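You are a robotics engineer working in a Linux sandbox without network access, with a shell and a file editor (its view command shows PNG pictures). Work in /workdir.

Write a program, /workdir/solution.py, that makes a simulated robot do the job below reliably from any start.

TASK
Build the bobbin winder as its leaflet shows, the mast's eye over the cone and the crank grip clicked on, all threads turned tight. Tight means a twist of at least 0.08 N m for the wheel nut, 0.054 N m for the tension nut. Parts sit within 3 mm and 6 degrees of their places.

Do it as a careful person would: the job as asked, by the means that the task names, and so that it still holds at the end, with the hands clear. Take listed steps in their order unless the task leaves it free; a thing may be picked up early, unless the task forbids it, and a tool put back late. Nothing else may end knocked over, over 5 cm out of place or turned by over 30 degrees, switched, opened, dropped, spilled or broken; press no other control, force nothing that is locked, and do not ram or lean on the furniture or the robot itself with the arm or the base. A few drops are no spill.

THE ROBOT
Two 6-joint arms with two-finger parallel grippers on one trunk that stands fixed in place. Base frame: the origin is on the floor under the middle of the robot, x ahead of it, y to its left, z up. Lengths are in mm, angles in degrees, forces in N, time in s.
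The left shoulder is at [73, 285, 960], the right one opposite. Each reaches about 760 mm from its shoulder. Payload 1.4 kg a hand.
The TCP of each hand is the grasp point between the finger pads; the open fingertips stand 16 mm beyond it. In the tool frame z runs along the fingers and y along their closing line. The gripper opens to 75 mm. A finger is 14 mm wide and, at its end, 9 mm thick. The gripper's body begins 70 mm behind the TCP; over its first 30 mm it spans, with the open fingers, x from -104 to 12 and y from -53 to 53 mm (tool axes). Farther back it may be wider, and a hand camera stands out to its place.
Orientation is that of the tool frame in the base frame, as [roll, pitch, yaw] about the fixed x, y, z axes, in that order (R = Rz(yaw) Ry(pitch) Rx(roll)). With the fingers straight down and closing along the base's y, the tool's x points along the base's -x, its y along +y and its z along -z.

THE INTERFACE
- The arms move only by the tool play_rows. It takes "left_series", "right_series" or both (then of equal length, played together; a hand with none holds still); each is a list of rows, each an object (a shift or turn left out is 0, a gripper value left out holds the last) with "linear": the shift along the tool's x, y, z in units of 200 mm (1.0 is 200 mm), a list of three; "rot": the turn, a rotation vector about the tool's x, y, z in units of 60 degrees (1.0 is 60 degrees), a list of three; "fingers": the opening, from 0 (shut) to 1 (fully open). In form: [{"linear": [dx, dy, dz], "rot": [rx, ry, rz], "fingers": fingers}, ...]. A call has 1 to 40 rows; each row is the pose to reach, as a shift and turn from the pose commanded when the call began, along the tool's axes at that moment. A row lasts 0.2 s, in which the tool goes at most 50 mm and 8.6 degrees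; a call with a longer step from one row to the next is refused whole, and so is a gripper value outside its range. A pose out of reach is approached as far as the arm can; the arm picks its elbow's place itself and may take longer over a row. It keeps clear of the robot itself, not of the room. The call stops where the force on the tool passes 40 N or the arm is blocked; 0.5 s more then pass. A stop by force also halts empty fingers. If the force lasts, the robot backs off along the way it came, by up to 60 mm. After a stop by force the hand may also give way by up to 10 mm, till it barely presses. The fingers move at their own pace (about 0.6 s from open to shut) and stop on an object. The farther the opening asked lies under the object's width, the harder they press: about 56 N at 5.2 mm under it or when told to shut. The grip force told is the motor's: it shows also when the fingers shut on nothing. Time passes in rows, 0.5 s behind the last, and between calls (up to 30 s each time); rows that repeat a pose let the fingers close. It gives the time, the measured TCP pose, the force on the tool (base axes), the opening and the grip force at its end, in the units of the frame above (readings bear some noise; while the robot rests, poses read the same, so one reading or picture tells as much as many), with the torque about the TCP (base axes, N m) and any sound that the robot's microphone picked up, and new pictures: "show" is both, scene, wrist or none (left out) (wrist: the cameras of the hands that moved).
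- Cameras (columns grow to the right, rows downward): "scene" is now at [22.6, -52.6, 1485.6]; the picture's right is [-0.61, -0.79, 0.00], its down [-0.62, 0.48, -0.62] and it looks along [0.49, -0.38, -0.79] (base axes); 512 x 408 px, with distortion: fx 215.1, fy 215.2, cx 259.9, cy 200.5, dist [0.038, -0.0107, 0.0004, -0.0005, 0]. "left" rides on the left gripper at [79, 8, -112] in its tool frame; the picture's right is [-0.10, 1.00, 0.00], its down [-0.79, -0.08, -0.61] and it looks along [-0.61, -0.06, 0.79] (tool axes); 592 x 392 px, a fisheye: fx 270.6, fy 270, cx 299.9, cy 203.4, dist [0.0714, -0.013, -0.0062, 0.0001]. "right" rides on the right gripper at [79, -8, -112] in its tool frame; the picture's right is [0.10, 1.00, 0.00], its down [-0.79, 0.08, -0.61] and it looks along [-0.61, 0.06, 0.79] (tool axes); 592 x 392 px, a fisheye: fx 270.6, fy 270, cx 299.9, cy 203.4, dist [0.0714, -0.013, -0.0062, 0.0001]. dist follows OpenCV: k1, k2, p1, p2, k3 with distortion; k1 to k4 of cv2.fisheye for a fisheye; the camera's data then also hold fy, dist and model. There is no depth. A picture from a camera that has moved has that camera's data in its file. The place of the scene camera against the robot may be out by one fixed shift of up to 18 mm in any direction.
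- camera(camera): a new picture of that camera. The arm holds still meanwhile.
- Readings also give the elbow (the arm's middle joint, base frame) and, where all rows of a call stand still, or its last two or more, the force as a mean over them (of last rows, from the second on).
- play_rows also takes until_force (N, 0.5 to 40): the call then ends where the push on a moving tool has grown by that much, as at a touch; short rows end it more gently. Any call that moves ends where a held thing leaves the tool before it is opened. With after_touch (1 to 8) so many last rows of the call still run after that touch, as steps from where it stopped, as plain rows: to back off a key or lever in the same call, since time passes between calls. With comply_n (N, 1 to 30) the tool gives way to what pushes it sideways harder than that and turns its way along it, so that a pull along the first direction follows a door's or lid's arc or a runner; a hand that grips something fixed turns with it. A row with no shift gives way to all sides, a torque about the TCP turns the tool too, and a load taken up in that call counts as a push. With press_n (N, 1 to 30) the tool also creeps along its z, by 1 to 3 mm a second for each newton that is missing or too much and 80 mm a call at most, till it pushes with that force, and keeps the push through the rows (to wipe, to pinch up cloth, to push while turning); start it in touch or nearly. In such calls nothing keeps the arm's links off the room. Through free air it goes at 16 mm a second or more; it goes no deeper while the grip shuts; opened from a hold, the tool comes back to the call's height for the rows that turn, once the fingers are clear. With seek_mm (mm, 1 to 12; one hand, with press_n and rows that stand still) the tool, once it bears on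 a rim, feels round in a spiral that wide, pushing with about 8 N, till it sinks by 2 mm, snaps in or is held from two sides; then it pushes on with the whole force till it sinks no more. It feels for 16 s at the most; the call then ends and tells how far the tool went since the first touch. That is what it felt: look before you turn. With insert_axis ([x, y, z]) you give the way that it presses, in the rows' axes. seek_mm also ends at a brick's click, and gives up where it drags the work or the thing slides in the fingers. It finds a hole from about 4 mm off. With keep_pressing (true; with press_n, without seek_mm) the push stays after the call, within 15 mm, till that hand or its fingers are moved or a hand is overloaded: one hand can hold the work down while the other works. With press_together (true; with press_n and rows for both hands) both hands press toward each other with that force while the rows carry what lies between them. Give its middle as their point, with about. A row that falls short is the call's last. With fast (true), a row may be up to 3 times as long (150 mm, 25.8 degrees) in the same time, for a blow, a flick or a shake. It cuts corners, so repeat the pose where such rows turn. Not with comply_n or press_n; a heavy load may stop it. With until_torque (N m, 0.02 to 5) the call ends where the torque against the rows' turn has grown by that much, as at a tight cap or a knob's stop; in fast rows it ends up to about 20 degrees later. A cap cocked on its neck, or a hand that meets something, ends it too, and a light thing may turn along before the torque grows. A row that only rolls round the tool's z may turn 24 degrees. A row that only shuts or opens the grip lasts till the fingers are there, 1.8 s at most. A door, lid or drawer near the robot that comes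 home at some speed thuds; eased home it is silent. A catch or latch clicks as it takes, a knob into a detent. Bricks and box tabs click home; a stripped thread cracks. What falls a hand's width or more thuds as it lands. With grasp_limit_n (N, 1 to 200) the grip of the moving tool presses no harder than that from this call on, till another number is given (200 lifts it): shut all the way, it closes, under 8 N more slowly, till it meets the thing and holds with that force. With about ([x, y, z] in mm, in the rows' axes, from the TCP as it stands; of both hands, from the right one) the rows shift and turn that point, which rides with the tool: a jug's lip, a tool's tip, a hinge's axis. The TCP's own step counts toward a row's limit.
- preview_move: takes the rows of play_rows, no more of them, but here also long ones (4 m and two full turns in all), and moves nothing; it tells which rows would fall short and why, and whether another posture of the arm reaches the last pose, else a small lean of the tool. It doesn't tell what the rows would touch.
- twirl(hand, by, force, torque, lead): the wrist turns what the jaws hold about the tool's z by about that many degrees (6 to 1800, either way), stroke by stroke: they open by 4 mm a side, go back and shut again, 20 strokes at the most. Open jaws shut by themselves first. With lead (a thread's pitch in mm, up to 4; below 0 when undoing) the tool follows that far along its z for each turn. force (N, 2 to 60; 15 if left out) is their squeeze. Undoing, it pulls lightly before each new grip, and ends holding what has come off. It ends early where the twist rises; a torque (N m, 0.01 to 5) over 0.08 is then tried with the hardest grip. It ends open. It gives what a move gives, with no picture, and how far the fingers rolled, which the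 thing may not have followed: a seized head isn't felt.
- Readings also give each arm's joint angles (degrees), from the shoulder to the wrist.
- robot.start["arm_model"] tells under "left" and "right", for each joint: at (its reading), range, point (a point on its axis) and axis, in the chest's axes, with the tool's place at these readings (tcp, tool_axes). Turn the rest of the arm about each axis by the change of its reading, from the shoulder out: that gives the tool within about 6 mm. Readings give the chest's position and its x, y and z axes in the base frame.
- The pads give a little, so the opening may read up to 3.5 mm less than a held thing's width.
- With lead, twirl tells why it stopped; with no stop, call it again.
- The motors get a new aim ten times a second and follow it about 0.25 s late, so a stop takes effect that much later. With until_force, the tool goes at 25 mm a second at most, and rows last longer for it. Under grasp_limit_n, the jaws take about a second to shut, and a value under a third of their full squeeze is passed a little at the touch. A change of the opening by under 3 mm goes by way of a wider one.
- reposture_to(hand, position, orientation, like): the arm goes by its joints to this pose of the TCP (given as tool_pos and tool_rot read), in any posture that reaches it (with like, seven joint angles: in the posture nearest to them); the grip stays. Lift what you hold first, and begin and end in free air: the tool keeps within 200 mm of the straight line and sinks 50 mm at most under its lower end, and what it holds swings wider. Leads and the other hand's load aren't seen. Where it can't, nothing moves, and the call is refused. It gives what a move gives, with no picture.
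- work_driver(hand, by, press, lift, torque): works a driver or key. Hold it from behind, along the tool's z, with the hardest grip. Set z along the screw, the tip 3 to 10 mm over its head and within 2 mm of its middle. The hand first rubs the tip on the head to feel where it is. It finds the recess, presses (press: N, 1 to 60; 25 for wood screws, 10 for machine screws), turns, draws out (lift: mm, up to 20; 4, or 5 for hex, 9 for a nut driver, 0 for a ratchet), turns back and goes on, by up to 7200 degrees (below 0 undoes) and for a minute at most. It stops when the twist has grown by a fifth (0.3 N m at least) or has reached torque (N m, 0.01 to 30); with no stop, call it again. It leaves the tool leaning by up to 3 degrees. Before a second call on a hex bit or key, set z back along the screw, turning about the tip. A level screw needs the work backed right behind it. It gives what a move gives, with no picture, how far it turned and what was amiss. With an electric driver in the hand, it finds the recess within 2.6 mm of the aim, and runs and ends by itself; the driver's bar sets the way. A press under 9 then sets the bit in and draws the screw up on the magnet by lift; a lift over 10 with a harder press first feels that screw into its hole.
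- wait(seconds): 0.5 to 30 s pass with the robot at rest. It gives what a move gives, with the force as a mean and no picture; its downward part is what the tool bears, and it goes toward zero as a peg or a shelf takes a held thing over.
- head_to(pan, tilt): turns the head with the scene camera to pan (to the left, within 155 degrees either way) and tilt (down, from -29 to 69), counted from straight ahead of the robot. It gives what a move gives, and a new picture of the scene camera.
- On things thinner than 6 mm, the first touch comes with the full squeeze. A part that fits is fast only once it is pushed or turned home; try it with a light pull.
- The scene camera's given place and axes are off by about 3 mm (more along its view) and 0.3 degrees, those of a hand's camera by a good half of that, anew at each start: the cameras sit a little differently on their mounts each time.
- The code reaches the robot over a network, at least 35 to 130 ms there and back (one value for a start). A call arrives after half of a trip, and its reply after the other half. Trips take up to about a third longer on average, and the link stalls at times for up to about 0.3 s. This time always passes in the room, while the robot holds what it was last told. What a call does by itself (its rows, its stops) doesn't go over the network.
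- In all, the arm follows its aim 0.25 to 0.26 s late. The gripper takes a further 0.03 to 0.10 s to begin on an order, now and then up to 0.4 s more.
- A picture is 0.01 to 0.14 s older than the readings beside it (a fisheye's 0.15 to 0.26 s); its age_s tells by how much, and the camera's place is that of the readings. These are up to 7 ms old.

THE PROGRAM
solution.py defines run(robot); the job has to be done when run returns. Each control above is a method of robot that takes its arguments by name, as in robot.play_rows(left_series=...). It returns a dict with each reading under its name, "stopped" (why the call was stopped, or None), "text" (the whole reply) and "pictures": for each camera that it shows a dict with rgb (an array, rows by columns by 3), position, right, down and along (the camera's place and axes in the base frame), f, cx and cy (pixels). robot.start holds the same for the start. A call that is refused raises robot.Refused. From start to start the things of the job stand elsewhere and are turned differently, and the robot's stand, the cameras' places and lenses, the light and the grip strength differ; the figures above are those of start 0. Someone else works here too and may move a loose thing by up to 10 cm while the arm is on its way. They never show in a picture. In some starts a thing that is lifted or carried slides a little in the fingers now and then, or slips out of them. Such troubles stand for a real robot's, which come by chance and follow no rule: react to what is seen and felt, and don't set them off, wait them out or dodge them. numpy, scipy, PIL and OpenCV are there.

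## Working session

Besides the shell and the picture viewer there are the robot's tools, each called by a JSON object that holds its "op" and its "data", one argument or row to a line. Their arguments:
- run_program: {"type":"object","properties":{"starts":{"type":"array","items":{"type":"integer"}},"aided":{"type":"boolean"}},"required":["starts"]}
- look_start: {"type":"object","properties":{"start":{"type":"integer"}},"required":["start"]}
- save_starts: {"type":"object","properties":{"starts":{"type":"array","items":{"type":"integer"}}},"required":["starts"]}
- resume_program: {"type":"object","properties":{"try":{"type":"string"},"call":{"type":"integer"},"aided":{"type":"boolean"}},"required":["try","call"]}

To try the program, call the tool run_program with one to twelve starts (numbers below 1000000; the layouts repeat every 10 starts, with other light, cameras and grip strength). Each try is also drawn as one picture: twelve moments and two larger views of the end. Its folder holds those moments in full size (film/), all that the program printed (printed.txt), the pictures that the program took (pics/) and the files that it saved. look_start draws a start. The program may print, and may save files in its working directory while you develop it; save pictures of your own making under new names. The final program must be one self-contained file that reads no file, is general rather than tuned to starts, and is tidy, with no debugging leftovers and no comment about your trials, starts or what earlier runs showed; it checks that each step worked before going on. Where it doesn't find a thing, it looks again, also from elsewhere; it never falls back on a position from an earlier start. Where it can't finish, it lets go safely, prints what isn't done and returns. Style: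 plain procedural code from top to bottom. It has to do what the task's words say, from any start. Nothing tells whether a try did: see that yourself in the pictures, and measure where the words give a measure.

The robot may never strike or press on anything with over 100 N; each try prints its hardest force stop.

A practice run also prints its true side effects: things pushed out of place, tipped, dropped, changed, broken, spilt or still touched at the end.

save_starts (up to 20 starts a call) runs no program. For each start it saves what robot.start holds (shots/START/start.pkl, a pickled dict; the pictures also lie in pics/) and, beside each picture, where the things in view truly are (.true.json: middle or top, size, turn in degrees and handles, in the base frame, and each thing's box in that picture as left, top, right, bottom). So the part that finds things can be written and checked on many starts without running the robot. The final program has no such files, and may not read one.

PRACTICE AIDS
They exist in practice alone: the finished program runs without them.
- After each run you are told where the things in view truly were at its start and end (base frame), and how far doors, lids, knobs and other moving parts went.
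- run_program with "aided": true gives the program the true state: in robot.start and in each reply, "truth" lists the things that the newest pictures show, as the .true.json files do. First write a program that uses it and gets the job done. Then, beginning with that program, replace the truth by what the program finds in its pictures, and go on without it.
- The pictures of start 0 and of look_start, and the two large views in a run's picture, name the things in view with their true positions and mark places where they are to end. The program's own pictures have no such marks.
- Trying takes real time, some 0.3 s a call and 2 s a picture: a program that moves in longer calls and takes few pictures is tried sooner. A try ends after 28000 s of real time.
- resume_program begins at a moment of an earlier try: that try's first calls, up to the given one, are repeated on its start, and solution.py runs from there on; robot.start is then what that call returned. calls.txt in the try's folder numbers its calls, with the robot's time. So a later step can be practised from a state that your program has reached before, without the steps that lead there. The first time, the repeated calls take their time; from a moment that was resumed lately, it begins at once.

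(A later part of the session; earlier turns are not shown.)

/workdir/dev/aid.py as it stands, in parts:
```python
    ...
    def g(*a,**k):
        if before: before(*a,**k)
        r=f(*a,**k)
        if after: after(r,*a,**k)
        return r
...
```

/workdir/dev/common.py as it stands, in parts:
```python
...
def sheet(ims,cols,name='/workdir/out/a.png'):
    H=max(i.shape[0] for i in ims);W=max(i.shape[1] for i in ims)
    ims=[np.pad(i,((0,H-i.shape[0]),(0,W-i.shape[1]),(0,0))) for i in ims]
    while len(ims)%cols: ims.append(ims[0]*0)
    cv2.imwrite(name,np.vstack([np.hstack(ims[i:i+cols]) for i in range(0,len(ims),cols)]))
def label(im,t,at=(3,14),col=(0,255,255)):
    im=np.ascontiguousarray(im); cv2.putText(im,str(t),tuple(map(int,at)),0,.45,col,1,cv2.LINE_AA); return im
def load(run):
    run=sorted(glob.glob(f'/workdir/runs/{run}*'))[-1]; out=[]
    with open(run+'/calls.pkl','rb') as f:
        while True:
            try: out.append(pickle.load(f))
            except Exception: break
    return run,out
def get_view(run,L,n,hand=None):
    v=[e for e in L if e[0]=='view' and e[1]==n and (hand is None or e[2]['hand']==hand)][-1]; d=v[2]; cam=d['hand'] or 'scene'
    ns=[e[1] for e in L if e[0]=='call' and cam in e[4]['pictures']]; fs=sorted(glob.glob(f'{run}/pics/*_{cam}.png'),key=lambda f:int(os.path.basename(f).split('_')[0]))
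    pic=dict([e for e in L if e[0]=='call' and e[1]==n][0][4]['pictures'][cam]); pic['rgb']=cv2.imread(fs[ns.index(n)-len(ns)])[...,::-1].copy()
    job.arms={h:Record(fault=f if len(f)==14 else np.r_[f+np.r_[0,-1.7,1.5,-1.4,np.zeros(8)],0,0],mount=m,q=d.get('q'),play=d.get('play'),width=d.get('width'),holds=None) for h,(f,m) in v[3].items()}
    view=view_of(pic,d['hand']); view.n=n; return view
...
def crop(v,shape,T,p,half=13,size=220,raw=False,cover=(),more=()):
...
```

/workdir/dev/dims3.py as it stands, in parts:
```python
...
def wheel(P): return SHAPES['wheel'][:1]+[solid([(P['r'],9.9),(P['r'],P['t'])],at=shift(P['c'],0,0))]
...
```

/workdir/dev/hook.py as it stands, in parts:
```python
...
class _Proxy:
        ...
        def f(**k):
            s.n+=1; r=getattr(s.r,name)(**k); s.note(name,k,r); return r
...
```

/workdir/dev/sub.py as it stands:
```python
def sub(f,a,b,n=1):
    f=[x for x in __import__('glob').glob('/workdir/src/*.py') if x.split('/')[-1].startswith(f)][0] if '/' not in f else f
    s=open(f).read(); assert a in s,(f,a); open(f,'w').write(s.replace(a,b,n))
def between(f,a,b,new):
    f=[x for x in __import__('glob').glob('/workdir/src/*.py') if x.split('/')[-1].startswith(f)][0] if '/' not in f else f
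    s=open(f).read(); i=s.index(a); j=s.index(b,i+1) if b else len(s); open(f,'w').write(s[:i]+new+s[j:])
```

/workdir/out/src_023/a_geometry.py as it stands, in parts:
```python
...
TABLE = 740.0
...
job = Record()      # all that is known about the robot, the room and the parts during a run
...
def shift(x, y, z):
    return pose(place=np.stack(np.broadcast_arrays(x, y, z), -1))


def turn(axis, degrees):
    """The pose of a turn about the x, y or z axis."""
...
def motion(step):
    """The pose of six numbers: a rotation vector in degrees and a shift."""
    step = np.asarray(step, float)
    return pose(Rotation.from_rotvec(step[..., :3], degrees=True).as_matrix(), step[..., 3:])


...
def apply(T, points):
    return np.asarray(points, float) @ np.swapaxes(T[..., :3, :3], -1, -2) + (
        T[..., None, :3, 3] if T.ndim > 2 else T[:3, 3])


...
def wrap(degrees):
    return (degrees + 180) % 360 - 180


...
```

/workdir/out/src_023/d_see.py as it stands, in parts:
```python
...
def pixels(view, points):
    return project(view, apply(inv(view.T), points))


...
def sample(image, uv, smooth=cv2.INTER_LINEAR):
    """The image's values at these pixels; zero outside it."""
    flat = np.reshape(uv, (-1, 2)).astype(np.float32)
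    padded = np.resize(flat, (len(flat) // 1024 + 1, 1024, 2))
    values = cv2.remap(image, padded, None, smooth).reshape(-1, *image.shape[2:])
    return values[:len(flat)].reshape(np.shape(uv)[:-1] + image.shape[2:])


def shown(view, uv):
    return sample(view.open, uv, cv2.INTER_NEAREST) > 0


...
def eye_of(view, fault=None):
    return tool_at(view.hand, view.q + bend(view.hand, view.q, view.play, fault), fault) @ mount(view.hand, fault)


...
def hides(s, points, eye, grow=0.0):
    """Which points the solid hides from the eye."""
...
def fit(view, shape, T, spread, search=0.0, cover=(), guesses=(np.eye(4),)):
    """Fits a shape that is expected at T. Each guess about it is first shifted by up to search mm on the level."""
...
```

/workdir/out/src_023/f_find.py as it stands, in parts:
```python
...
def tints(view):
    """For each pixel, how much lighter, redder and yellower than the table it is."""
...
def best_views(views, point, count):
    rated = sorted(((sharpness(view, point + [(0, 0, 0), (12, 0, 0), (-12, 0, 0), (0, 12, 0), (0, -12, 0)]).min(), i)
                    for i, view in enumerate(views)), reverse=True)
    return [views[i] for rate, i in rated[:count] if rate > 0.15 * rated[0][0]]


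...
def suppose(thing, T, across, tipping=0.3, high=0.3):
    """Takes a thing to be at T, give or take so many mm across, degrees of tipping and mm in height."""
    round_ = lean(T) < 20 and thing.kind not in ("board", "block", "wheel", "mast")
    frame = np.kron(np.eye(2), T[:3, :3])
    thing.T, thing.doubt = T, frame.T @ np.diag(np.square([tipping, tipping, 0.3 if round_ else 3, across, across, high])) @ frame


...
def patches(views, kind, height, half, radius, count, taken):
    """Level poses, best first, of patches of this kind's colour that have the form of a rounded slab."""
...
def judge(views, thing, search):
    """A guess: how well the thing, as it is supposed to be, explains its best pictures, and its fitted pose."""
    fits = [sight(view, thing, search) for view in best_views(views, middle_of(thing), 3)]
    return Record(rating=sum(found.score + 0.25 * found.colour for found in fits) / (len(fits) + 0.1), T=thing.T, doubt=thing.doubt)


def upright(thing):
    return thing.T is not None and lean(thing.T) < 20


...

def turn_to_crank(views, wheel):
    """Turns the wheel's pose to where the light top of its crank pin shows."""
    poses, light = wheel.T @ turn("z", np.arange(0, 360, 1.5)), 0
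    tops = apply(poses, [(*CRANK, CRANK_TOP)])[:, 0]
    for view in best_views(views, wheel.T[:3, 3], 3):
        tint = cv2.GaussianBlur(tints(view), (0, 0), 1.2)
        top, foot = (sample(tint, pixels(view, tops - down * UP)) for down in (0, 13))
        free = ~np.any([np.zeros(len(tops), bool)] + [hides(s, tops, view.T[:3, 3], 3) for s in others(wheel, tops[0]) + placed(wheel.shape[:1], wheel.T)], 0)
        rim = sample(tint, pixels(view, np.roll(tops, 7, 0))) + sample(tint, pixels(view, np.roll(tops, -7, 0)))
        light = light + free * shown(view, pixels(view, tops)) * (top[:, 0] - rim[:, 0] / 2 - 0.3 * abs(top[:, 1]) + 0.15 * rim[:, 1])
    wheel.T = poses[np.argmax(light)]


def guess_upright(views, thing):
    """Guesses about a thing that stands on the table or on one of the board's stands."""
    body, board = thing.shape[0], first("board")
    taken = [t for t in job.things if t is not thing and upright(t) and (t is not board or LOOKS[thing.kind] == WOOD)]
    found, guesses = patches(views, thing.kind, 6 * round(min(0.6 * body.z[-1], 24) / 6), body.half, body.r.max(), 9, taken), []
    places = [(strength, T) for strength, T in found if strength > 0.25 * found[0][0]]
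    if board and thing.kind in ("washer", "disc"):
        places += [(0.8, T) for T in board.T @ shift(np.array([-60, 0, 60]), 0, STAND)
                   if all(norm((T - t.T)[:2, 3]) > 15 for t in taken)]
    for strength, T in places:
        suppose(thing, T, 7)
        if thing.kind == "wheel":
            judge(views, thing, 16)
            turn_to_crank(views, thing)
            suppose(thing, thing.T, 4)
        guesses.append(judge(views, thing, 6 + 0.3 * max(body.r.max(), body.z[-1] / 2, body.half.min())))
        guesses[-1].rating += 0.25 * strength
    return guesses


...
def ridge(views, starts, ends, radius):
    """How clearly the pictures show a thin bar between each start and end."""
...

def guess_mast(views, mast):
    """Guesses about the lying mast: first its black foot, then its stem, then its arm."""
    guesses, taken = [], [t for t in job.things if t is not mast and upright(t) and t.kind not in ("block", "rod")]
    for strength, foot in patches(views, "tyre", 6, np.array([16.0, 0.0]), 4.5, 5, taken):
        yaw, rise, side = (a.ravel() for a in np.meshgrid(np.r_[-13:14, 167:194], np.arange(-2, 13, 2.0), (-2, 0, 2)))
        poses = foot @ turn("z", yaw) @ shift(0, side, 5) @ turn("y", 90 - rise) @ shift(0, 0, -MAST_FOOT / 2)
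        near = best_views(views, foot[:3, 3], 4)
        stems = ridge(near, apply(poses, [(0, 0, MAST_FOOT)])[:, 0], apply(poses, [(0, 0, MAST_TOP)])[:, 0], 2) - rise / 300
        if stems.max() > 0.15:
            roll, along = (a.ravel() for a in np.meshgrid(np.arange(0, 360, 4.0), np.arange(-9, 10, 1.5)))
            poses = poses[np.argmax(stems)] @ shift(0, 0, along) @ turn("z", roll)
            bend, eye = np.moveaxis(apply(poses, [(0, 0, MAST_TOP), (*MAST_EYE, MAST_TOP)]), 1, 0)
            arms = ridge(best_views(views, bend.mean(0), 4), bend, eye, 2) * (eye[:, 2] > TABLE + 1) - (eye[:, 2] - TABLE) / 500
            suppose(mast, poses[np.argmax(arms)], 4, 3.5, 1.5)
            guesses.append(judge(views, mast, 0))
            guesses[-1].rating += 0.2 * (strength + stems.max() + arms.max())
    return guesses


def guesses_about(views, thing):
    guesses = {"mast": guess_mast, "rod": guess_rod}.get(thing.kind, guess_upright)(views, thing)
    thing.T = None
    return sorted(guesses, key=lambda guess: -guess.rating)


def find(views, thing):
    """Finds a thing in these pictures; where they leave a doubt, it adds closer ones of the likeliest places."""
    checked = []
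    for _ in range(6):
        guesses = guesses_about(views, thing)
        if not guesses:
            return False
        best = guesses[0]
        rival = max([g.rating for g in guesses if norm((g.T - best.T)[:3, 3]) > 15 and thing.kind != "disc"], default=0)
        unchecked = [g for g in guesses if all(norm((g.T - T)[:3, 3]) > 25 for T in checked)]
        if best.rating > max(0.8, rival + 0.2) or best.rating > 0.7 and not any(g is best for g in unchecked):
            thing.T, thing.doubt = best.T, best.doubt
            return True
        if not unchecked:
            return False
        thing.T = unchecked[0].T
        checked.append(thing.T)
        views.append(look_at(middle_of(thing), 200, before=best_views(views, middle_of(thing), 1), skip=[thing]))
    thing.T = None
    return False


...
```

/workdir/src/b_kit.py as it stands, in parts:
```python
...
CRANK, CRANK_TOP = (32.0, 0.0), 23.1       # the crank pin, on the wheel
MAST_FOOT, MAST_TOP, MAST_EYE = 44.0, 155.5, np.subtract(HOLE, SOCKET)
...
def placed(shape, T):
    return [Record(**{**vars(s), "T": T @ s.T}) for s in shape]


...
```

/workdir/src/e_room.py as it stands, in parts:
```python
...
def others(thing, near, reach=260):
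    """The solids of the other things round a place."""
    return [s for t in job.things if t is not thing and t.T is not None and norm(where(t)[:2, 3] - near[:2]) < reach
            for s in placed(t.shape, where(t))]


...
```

View /workdir/out/a.png

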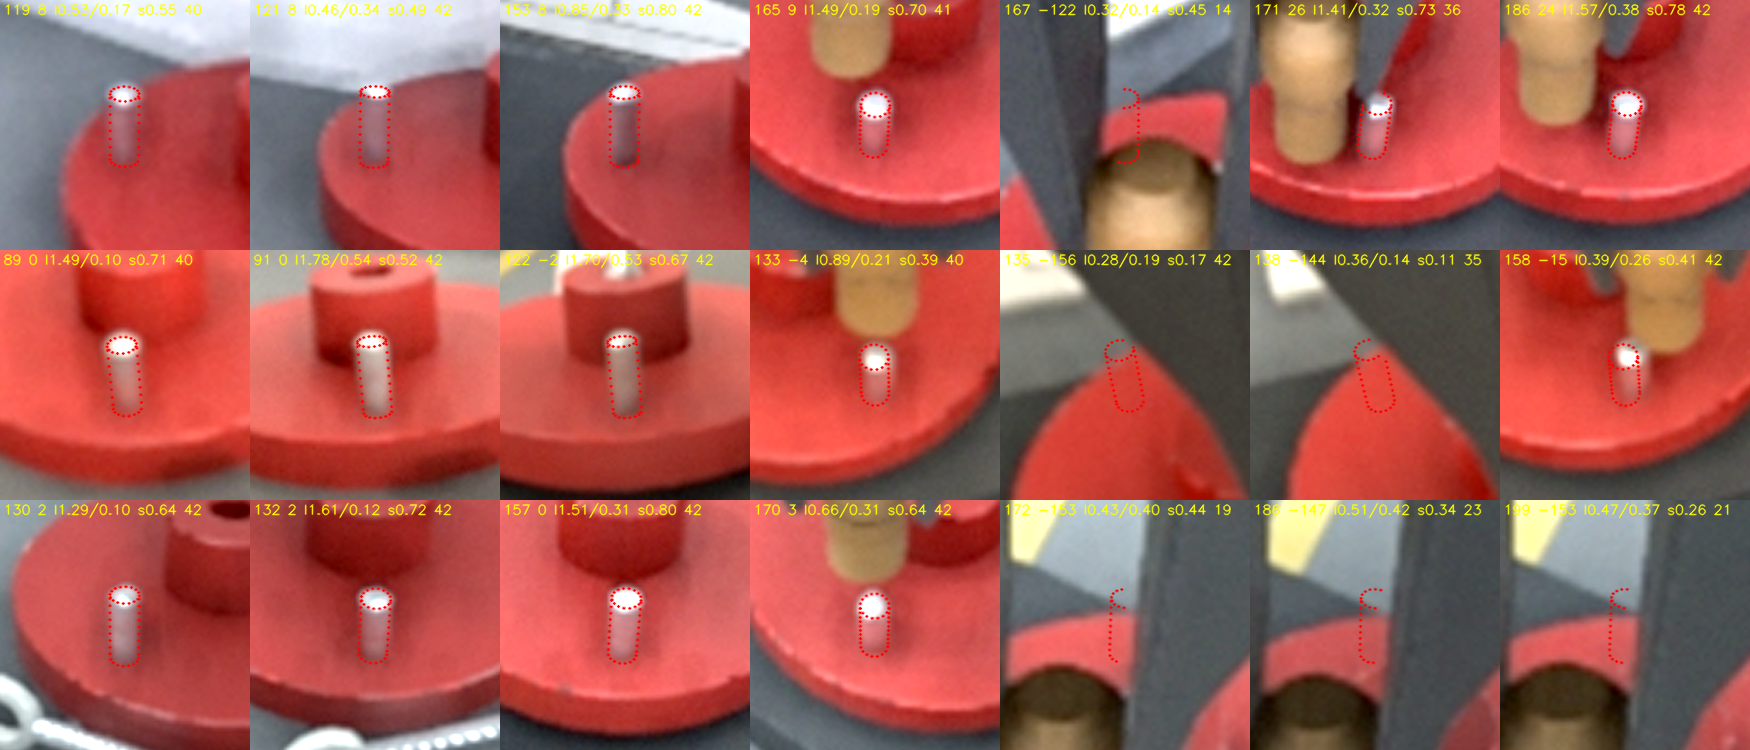

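```bash
cd /workdir; python - <<'E'
exec(open('dev/sub.py').read())
# ---- finder
between('f','def turn_to_crank','def guess_upright','''def turn_to_crank(views, wheel, within=180):
    """Turns the wheel's pose to where the light top of its crank pin shows; tells whether it showed."""
    poses, light = wheel.T @ turn("z", np.arange(-within, within, 1.5)), 0
    tops, views = apply(poses, [(*CRANK, CRANK_TOP)])[:, 0], best_views(views, wheel.T[:3, 3], 3)
    beside = [apply(poses @ turn("z", angle), [(*CRANK, CRANK_TOP)])[:, 0] for angle in (-10, 10)]
    cover = others(wheel, wheel.T[:3, 3]) + placed(wheel.shape[:1], wheel.T)
    for view in views:
        tint = cv2.GaussianBlur(tints(view), (0, 0), 1.2)
        top, rim = sample(tint, pixels(view, tops)), sample(tint, pixels(view, np.array(beside))).mean(0)
        free = shown(view, pixels(view, tops)) & ~np.any([hides(s, tops, view.T[:3, 3], 2) for s in cover], 0)
        light = light + free * (top[:, 0] - rim[:, 0] - 0.3 * abs(top[:, 1]) + 0.3 * rim[:, 1]) / len(views)
    if np.max(light) < 0.3:
        return False
    found = fit(views[0], wheel.shape[1:], poses[np.argmax(light)], (0.05, 0.05, 0.05, 1.5, 1.5, 0.1), 1.5, cover)
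    wheel.T = found.T if found.score > 0.35 and len(views) == 1 else poses[np.argmax(light)]
    return found.score > 0.35


''')
sub('f','''for found in fits) / (len(fits) + 0.1), T''','''for found in fits) * 1.1 / (len(fits) + 0.4), T''')
between('f','def guess_mast','def guesses_about','''def rate_mast(views, poses):
    """How clearly the pictures show the mast's foot, stem and arm in these poses (rows)."""
    foot, neck, bend, eye = np.moveaxis(apply(poses, [(0, 0, 0), (0, 0, MAST_FOOT), (0, 0, MAST_TOP), (*MAST_EYE, MAST_TOP)]), 1, 0)
    sunk = np.maximum(TABLE + 2 - np.minimum(np.minimum(foot[:, 2], bend[:, 2]), eye[:, 2]), 0) / 20 + (eye[:, 2] - TABLE) / 1000
    return np.column_stack([ridge(views, foot, neck, 5), ridge(views, neck, bend, 2), ridge(views, bend, eye, 2) - sunk])


def guess_mast(views, mast):
    """Guesses about the lying mast: first its black foot, then its stem, then its arm."""
    guesses, taken = [], [t for t in job.things if t is not mast and upright(t) and t.kind not in ("block", "rod")]
    for strength, foot in patches(views, "tyre", 6, np.array([16.0, 0.0]), 4.5, 5, taken):
        yaw, rise, side = (a.ravel() for a in np.meshgrid(np.r_[-13:14, 167:194], np.arange(-2, 13, 2.0), (-2, 0, 2)))
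        poses = foot @ turn("z", yaw) @ shift(0, side, 5) @ turn("y", 90 - rise) @ shift(0, 0, -MAST_FOOT / 2)
        stems = ridge(best_views(views, foot[:3, 3], 4), *np.moveaxis(apply(poses, [(0, 0, MAST_FOOT), (0, 0, MAST_TOP)]), 1, 0), 2)
        if stems.max() < 0.15:
            continue
        roll, along = (a.ravel() for a in np.meshgrid(np.arange(0, 360, 4.0), np.arange(-12, 13, 2.0)))
        poses = poses[np.argmax(stems - rise / 300)] @ shift(0, 0, along) @ turn("z", roll)
        near = best_views(views, apply(poses[0], (0, 0, 110)), 4)
        arms = rate_mast(near, poses)[:, 2]
        for _ in range(3):
            T = poses[np.argmax(arms)]
            arms[abs(wrap(roll - roll[np.argmax(arms)])) < 30] = -1
            for size in (1, 0.7, 0.4):
                nudges = motion(job.rng.normal(0, size, (300, 6)) * (1.2, 1.2, 4, 1.5, 1.5, 2) * (np.arange(300) > 0)[:, None])
                tried = T @ shift(0, 0, 60) @ nudges @ shift(0, 0, -60)
                shows = rate_mast(near, tried)
                T, shows = tried[np.argmax(shows.sum(1))], shows[np.argmax(shows.sum(1))]
            if shows.min() > 0.15:
                suppose(mast, T, 2, 2, 1.5)
                guesses.append(judge(views, mast, 0))
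                guesses[-1].rating += 0.3 * shows.min() + 0.1 * strength
    return guesses


''')
sub('f','''        rival = max([g.rating for g in guesses if norm((g.T - best.T)[:3, 3]) > 15 and thing.kind != "disc"], default=0)''','''        rival = max([g.rating for g in guesses if norm((g.T - best.T) @ (-30, 0, 0, 1) if thing.kind == "mast" else (g.T - best.T)[:3, 3]) > 15
                     and thing.kind != "disc"], default=0)''')
E
cat > dev/masttest.py <<'E'
exec(open('/workdir/dev/common.py').read())
ims=[]
for arg in sys.argv[1:]:
    r,ns=arg.split(':'); run,L=load(r); ck=sorted(glob.glob(run+'/ckpt*'),key=lambda f:int(f.split('_')[-1][:-4]))[0]
    allv=[e[1] for e in L if e[0]=='view' and e[2]['hand']]; nck=int(ck.split('_')[-1][:-4])
    ns=[n for n in allv if n<=nck] if ns=='s' else [int(n) for n in ns.split(',')]
    views=[get_view(run,L,n) for n in ns]
    st,truth=pickle.load(open(ck,'rb')); vars(job).update(st); job.rng=np.random.default_rng(0)
    for v in views: v.T=eye_of(v)
    mast=[t for t in job.things if t.kind=='mast'][0]; mast.T=None; t=time.time(); gs=guesses_about(views,mast)
    print(arg,len(views),f'{time.time()-t:.1f}s',[(round(g.rating,2),rate_mast(best_views(views,apply(g.T,(0,0,110)),4),g.T[None])[0].round(2).tolist()) for g in gs[:4]])
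    if gs:
        for v in (best_views(views,apply(gs[0].T,(0,0,110)),2)*2)[:2]: ims.append(label(crop(v,mast.shape,gs[0].T,(-15,-10,100),110,310),f'{arg} {v.n} {gs[0].rating:.2f}'))
sheet(ims,6)
E
python dev/masttest.py 023_start51:55,57 023_start54:77,80 023_start54:89,92 023_start53:53,55 023_start57:49,51 023_start57:73,75 023_start51:s 023_start54:s 024_start64:s 023_start52:s 024_start60:s 024_start67:s
```

```text
Traceback (most recent call last):
  File "/workdir/dev/masttest.py", line 10, in <module>
    mast=[t for t in job.things if t.kind=='mast'][0]; mast.T=None; t=time.time(); gs=guesses_about(views,mast)
                                                                                      ~~~~~~~~~~~~~^^^^^^^^^^^^
  File "/workdir/src/f_find.py", line 250, in guesses_about
    guesses = {"mast": guess_mast, "rod": guess_rod}.get(thing.kind, guess_upright)(views, thing)
  File "/workdir/src/f_find.py", line 228, in guess_mast
    if stems.max() < 0.15:
       ^^^^^^^^^
AttributeError: 'float' object has no attribute 'max'
```

View /workdir/out/a.png

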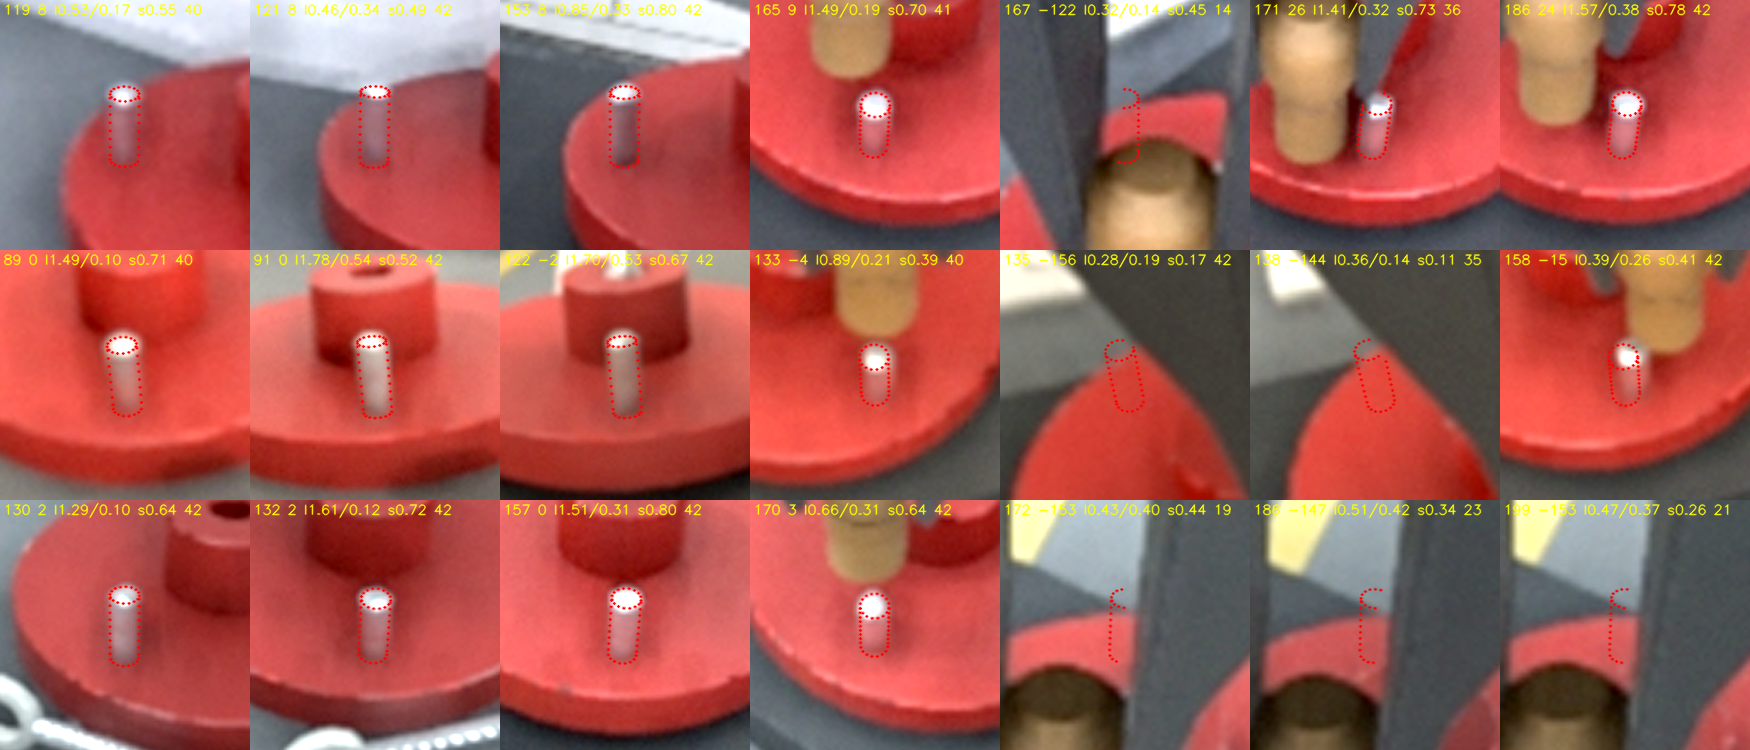

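```bash
cd /workdir; ls; wc -l src/*; cat dev/build.sh; cat dev/sub.py; df -h /workdir | tail -1
```

```text
__pycache__
dev
out
pics
runs
shots
solution.py
src
start0
   97 src/a_geometry.py
   78 src/b_kit.py
  401 src/c_arm.py
  315 src/d_see.py
  248 src/e_room.py
  282 src/f_find.py
  200 src/g_plan.py
  360 src/h_handle.py
 1981 total
#!/bin/sh
# usage: build.sh [experiment file]; "final" leaves the hook out
cd /workdir
if [ "$1" = final ]; then cat src/*.py > solution.py; else cat src/*.py dev/hook.py dev/aid.py $1 > solution.py; fi
python -m py_compile solution.py && wc -l solution.py
def sub(f,a,b,n=1):
    f=[x for x in __import__('glob').glob('/workdir/src/*.py') if x.split('/')[-1].startswith(f)][0] if '/' not in f else f
    s=open(f).read(); assert a in s,(f,a); open(f,'w').write(s.replace(a,b,n))
def between(f,a,b,new):
    f=[x for x in __import__('glob').glob('/workdir/src/*.py') if x.split('/')[-1].startswith(f)][0] if '/' not in f else f
    s=open(f).read(); i=s.index(a); j=s.index(b,i+1) if b else len(s); open(f,'w').write(s[:i]+new+s[j:])
/dev/vda        252G  2.1G   80G   3% /
```

```bash
cd /workdir; cat src/a_geometry* src/b_kit*
```

```text
"""Builds the bobbin winder in the order of its leaflet.

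The head camera finds the bench and the winder's base. The hand cameras find the parts by fitting
their outlines, and the same fits calibrate the soft arms. Lengths are in mm; poses are 4 x 4
matrices in the robot's base frame.
"""
from types import SimpleNamespace as Record

import cv2
import numpy as np
from numpy.linalg import inv, norm
from scipy.spatial.transform import Rotation

HANDS = ("left", "right")
TABLE = 740.0
UP = np.array([0.0, 0.0, 1.0])

job = Record()      # all that is known about the robot, the room and the parts during a run


# ------------------------------------------------------------------ geometry

def unit(v):
    return v / np.maximum(norm(v, axis=-1, keepdims=True), 1e-9)


def pose(rotation=np.eye(3), place=(0, 0, 0)):
    rotation, place = np.asarray(rotation, float), np.asarray(place, float)
    T = np.zeros(np.broadcast_shapes(rotation.shape[:-2], place.shape[:-1]) + (4, 4))
    T[..., :3, :3], T[..., :3, 3], T[..., 3, 3] = rotation, place, 1
    return T


def shift(x, y, z):
    return pose(place=np.stack(np.broadcast_arrays(x, y, z), -1))


def turn(axis, degrees):
    """The pose of a turn about the x, y or z axis."""
    angle = np.radians(degrees)
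    i, j = {"x": (1, 2), "y": (2, 0), "z": (0, 1)}[axis]
    T = np.tile(np.eye(4), np.shape(angle) + (1, 1))
    T[..., i, i] = T[..., j, j] = np.cos(angle)
    T[..., j, i], T[..., i, j] = np.sin(angle), -np.sin(angle)
    return T


def motion(step):
    """The pose of six numbers: a rotation vector in degrees and a shift."""
    step = np.asarray(step, float)
    return pose(Rotation.from_rotvec(step[..., :3], degrees=True).as_matrix(), step[..., 3:])


def step_of(T):
    """The six numbers of a pose; the inverse of motion."""
    return np.concatenate([Rotation.from_matrix(T[..., :3, :3]).as_rotvec(degrees=True), T[..., :3, 3]], -1)


def apply(T, points):
    return np.asarray(points, float) @ np.swapaxes(T[..., :3, :3], -1, -2) + (
        T[..., None, :3, 3] if T.ndim > 2 else T[:3, 3])


def heading(v):
    return np.degrees(np.arctan2(v[..., 1], v[..., 0]))


def lean(T):
    """The angle between a pose's z axis and the vertical."""
    return np.degrees(np.arccos(np.clip(T[..., 2, 2], -1, 1)))


def wrap(degrees):
    return (degrees + 180) % 360 - 180


def aligned(a, b):
    """The shortest turn that takes direction a to direction b."""
    axis = np.cross(unit(a), unit(b))
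    return motion(np.r_[unit(axis) * np.degrees(np.arctan2(norm(axis), unit(a) @ unit(b))), 0, 0, 0])


def solid(profile, bore=0.0, at=np.eye(4), half=(0, 0)):
    """A turned body from (radius, height) pairs; with half, a slab with corners of that radius."""
    profile = np.array(profile, float)
    return Record(r=profile[:, 0], z=profile[:, 1], bore=bore, T=at, half=np.array(half, float))


def box(low, high):
    middle, half = np.add(low, high) / 2, np.subtract(high, low) / 2
    return solid([(0.1, low[2]), (0.1, high[2])], at=shift(middle[0], middle[1], 0), half=half[:2])


def bar(start, end, radius):
    along = np.subtract(end, start, dtype=float)
    return solid([(radius, 0), (radius, norm(along))], at=shift(*start) @ aligned(UP, along))


# ------------------------------------------------------------------ the kit

# Places on the winder's base, in its own frame.
PLATE = 20.0
AXLE, PIN, POST, HOLE, SOCKET = (52.0, 0.0), (108.2, 0.0), (-25.0, -25.0), (-95.0, -5.0), (-40.0, 33.0)
AXLE_TOP, PIN_TOP, POST_TOP, COLLAR_TOP, SOCKET_TOP = 57.0, 33.0, 64.2, 31.8, 30.0
CRANK, CRANK_TOP = (32.0, 0.0), 23.1       # the crank pin, on the wheel
MAST_FOOT, MAST_TOP, MAST_EYE = 44.0, 155.5, np.subtract(HOLE, SOCKET)
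STAND = 13.0        # the height of the board's stands


def ring(radius, height, bore):
    return [solid([(radius, 0.7), (radius, height)], bore)]


SHAPES = {
    "base": [solid([(12.4, 2.4), (12.4, PLATE)], half=(117.6, 37.6)),
             solid([(4.65, PLATE - 0.02), (4.65, PLATE + 0.02)], 4.6, shift(*HOLE, 0)),
             solid([(8, PLATE), (8, COLLAR_TOP), (2.8, COLLAR_TOP), (2.8, POST_TOP - 0.6), (2.2, POST_TOP)], at=shift(*POST, 0)),
             solid([(4, PLATE), (4, 51), (3, 51), (3, AXLE_TOP - 0.6), (2.4, AXLE_TOP)], at=shift(*AXLE, 0)),
             solid([(2.9, PLATE), (2.9, PIN_TOP)], at=shift(*PIN, 0)),
             solid([(2, PLATE), (2, SOCKET_TOP)], at=shift(*SOCKET, 0), half=(6.7, 6.7)),
             solid([(0.2, SOCKET_TOP - 0.02), (0.2, SOCKET_TOP + 0.02)], 0.1, shift(*SOCKET, 0), half=(4.4, 4.4))],
    "board": [solid([(0.1, 0.5), (0.1, 6)], half=(90, 25))] + [box((x - 6, -6, 6), (x + 6, 6, STAND)) for x in (-60, 0, 60)],
    "block": [solid([(0.1, 0.5), (0.1, 22)], half=(46, 22))],
    "washer": ring(10.7, 5, 4.5),
    "wheel": [solid([(41.7, 1), (41.7, 9.9), (12.9, 9.9), (12.9, 26)], 4.2),
              solid([(2.45, 9.9), (2.45, CRANK_TOP)], at=shift(*CRANK, 0))],
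    "wheel nut": ring(10.9, 11, 3.3),
    "crank grip": [solid([(5.9, 0.4), (5.9, 12), (8.3, 21.9), (8.4, 29.8), (4.9, 34)])],
    "spindle": [solid([(12.5, 0), (12.5, 2.5), (8.9, 2.5), (8.9, 22.4), (2.7, 22.4), (2.7, 37)])],
    "tyre": ring(13.5, 9, 9.5),
    "bobbin": [solid([(10.1, 0.7), (10.1, 1.4), (4.5, 1.4), (4.5, 11.3), (10.1, 11.3), (10.1, 12)], 3.1)],
    "disc": [solid([(6, 0), (13.2, 2.8), (13.2, 3.7), (6, 5)], 3.1)],
    "spring": ring(5.4, 16, 4.0),
    "tension nut": ring(8.7, 10, 3.5),
    "rod": [solid([(4.4, 0), (4.4, 13), (3, 13), (3, 85)])],
    "seat": [solid([(22.9, 0.6), (22.9, 3.1), (11.3, 3.1), (9.5, 28)], 3.2)],
    "cone": [solid([(19.1, 0), (19.1, 3.3), (19.4, 3.3), (13.3, 87.4), (12.4, 87.4), (12.4, 95)], 8.2)],
    "mast": [box((-4, -4, 0), (4, 4, MAST_FOOT)), bar((0, 0, MAST_FOOT), (0, 0, MAST_TOP), 2),
             bar((0, 0, MAST_TOP), (*0.9 * MAST_EYE, MAST_TOP), 2), solid([(7, -1.6), (7, 1.6)], 3.8, shift(*MAST_EYE, MAST_TOP))],
}

# Colours, as logarithms: how much lighter (0 for any lightness), redder and yellower than the table.
WOOD, BRASS, STEEL, BLACK = (0, 0.29, 0.37), (0, 0.25, 0.84), (0.25, 0, 0), (-0.65, 0, 0)
LOOKS = {"board": WOOD, "block": WOOD, "washer": BRASS, "wheel": (0, 1.02, 0.07), "wheel nut": BLACK, "crank grip": WOOD,
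         "spindle": STEEL, "tyre": BLACK, "bobbin": (0, -0.26, -0.12), "disc": (0.4, 0.02, 0.01), "spring": STEEL,
         "tension nut": BRASS, "rod": (0, 0.05, 0.03), "seat": (0.4, 0.01, 0.05), "cone": (0, 0.62, 0.81), "mast": (0, 0, 0)}


WEIGHTS = {"wheel": 0.6, "spindle": 0.5, "mast": 0.35, "rod": 0.2, "cone": 0.25}      # N; the other parts weigh little


def placed(shape, T):
    return [Record(**{**vars(s), "T": T @ s.T}) for s in shape]


def step(kind, host, at, mouth, rest, top=None, twist=0.0):
    """A step of the leaflet: on its host, the part enters at the height mouth and comes to rest; top is the host's highest point there."""
    return Record(kind=kind, host=host, at=at, mouth=mouth, rest=rest, top=top or mouth, twist=twist)


STEPS = [step("washer", "base", AXLE, AXLE_TOP, PLATE),
         step("wheel", "base", AXLE, AXLE_TOP, 25.0),
         step("wheel nut", "base", AXLE, AXLE_TOP, 51.0, twist=0.08),
         step("crank grip", "wheel", CRANK, CRANK_TOP, 10.0),
         step("spindle", "base", PIN, PIN_TOP, PLATE),
         step("tyre", "spindle", (0, 0), 22.4, 4.0, top=37.0),
         step("bobbin", "spindle", (0, 0), 37.0, 22.4),
         step("disc", "base", POST, POST_TOP, 32.0),
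         step("disc", "base", POST, POST_TOP, 37.0),
         step("spring", "base", POST, POST_TOP, 42.0),
         step("tension nut", "base", POST, POST_TOP, 58.0, twist=0.054),
         step("rod", "base", HOLE, PLATE, 6.0),
         step("seat", "rod", (0, 0), 85.0, 14.0),
         step("cone", "rod", (0, 0), 85.0, 18.0),
         step("mast", "base", SOCKET, SOCKET_TOP, 10.0)]
```

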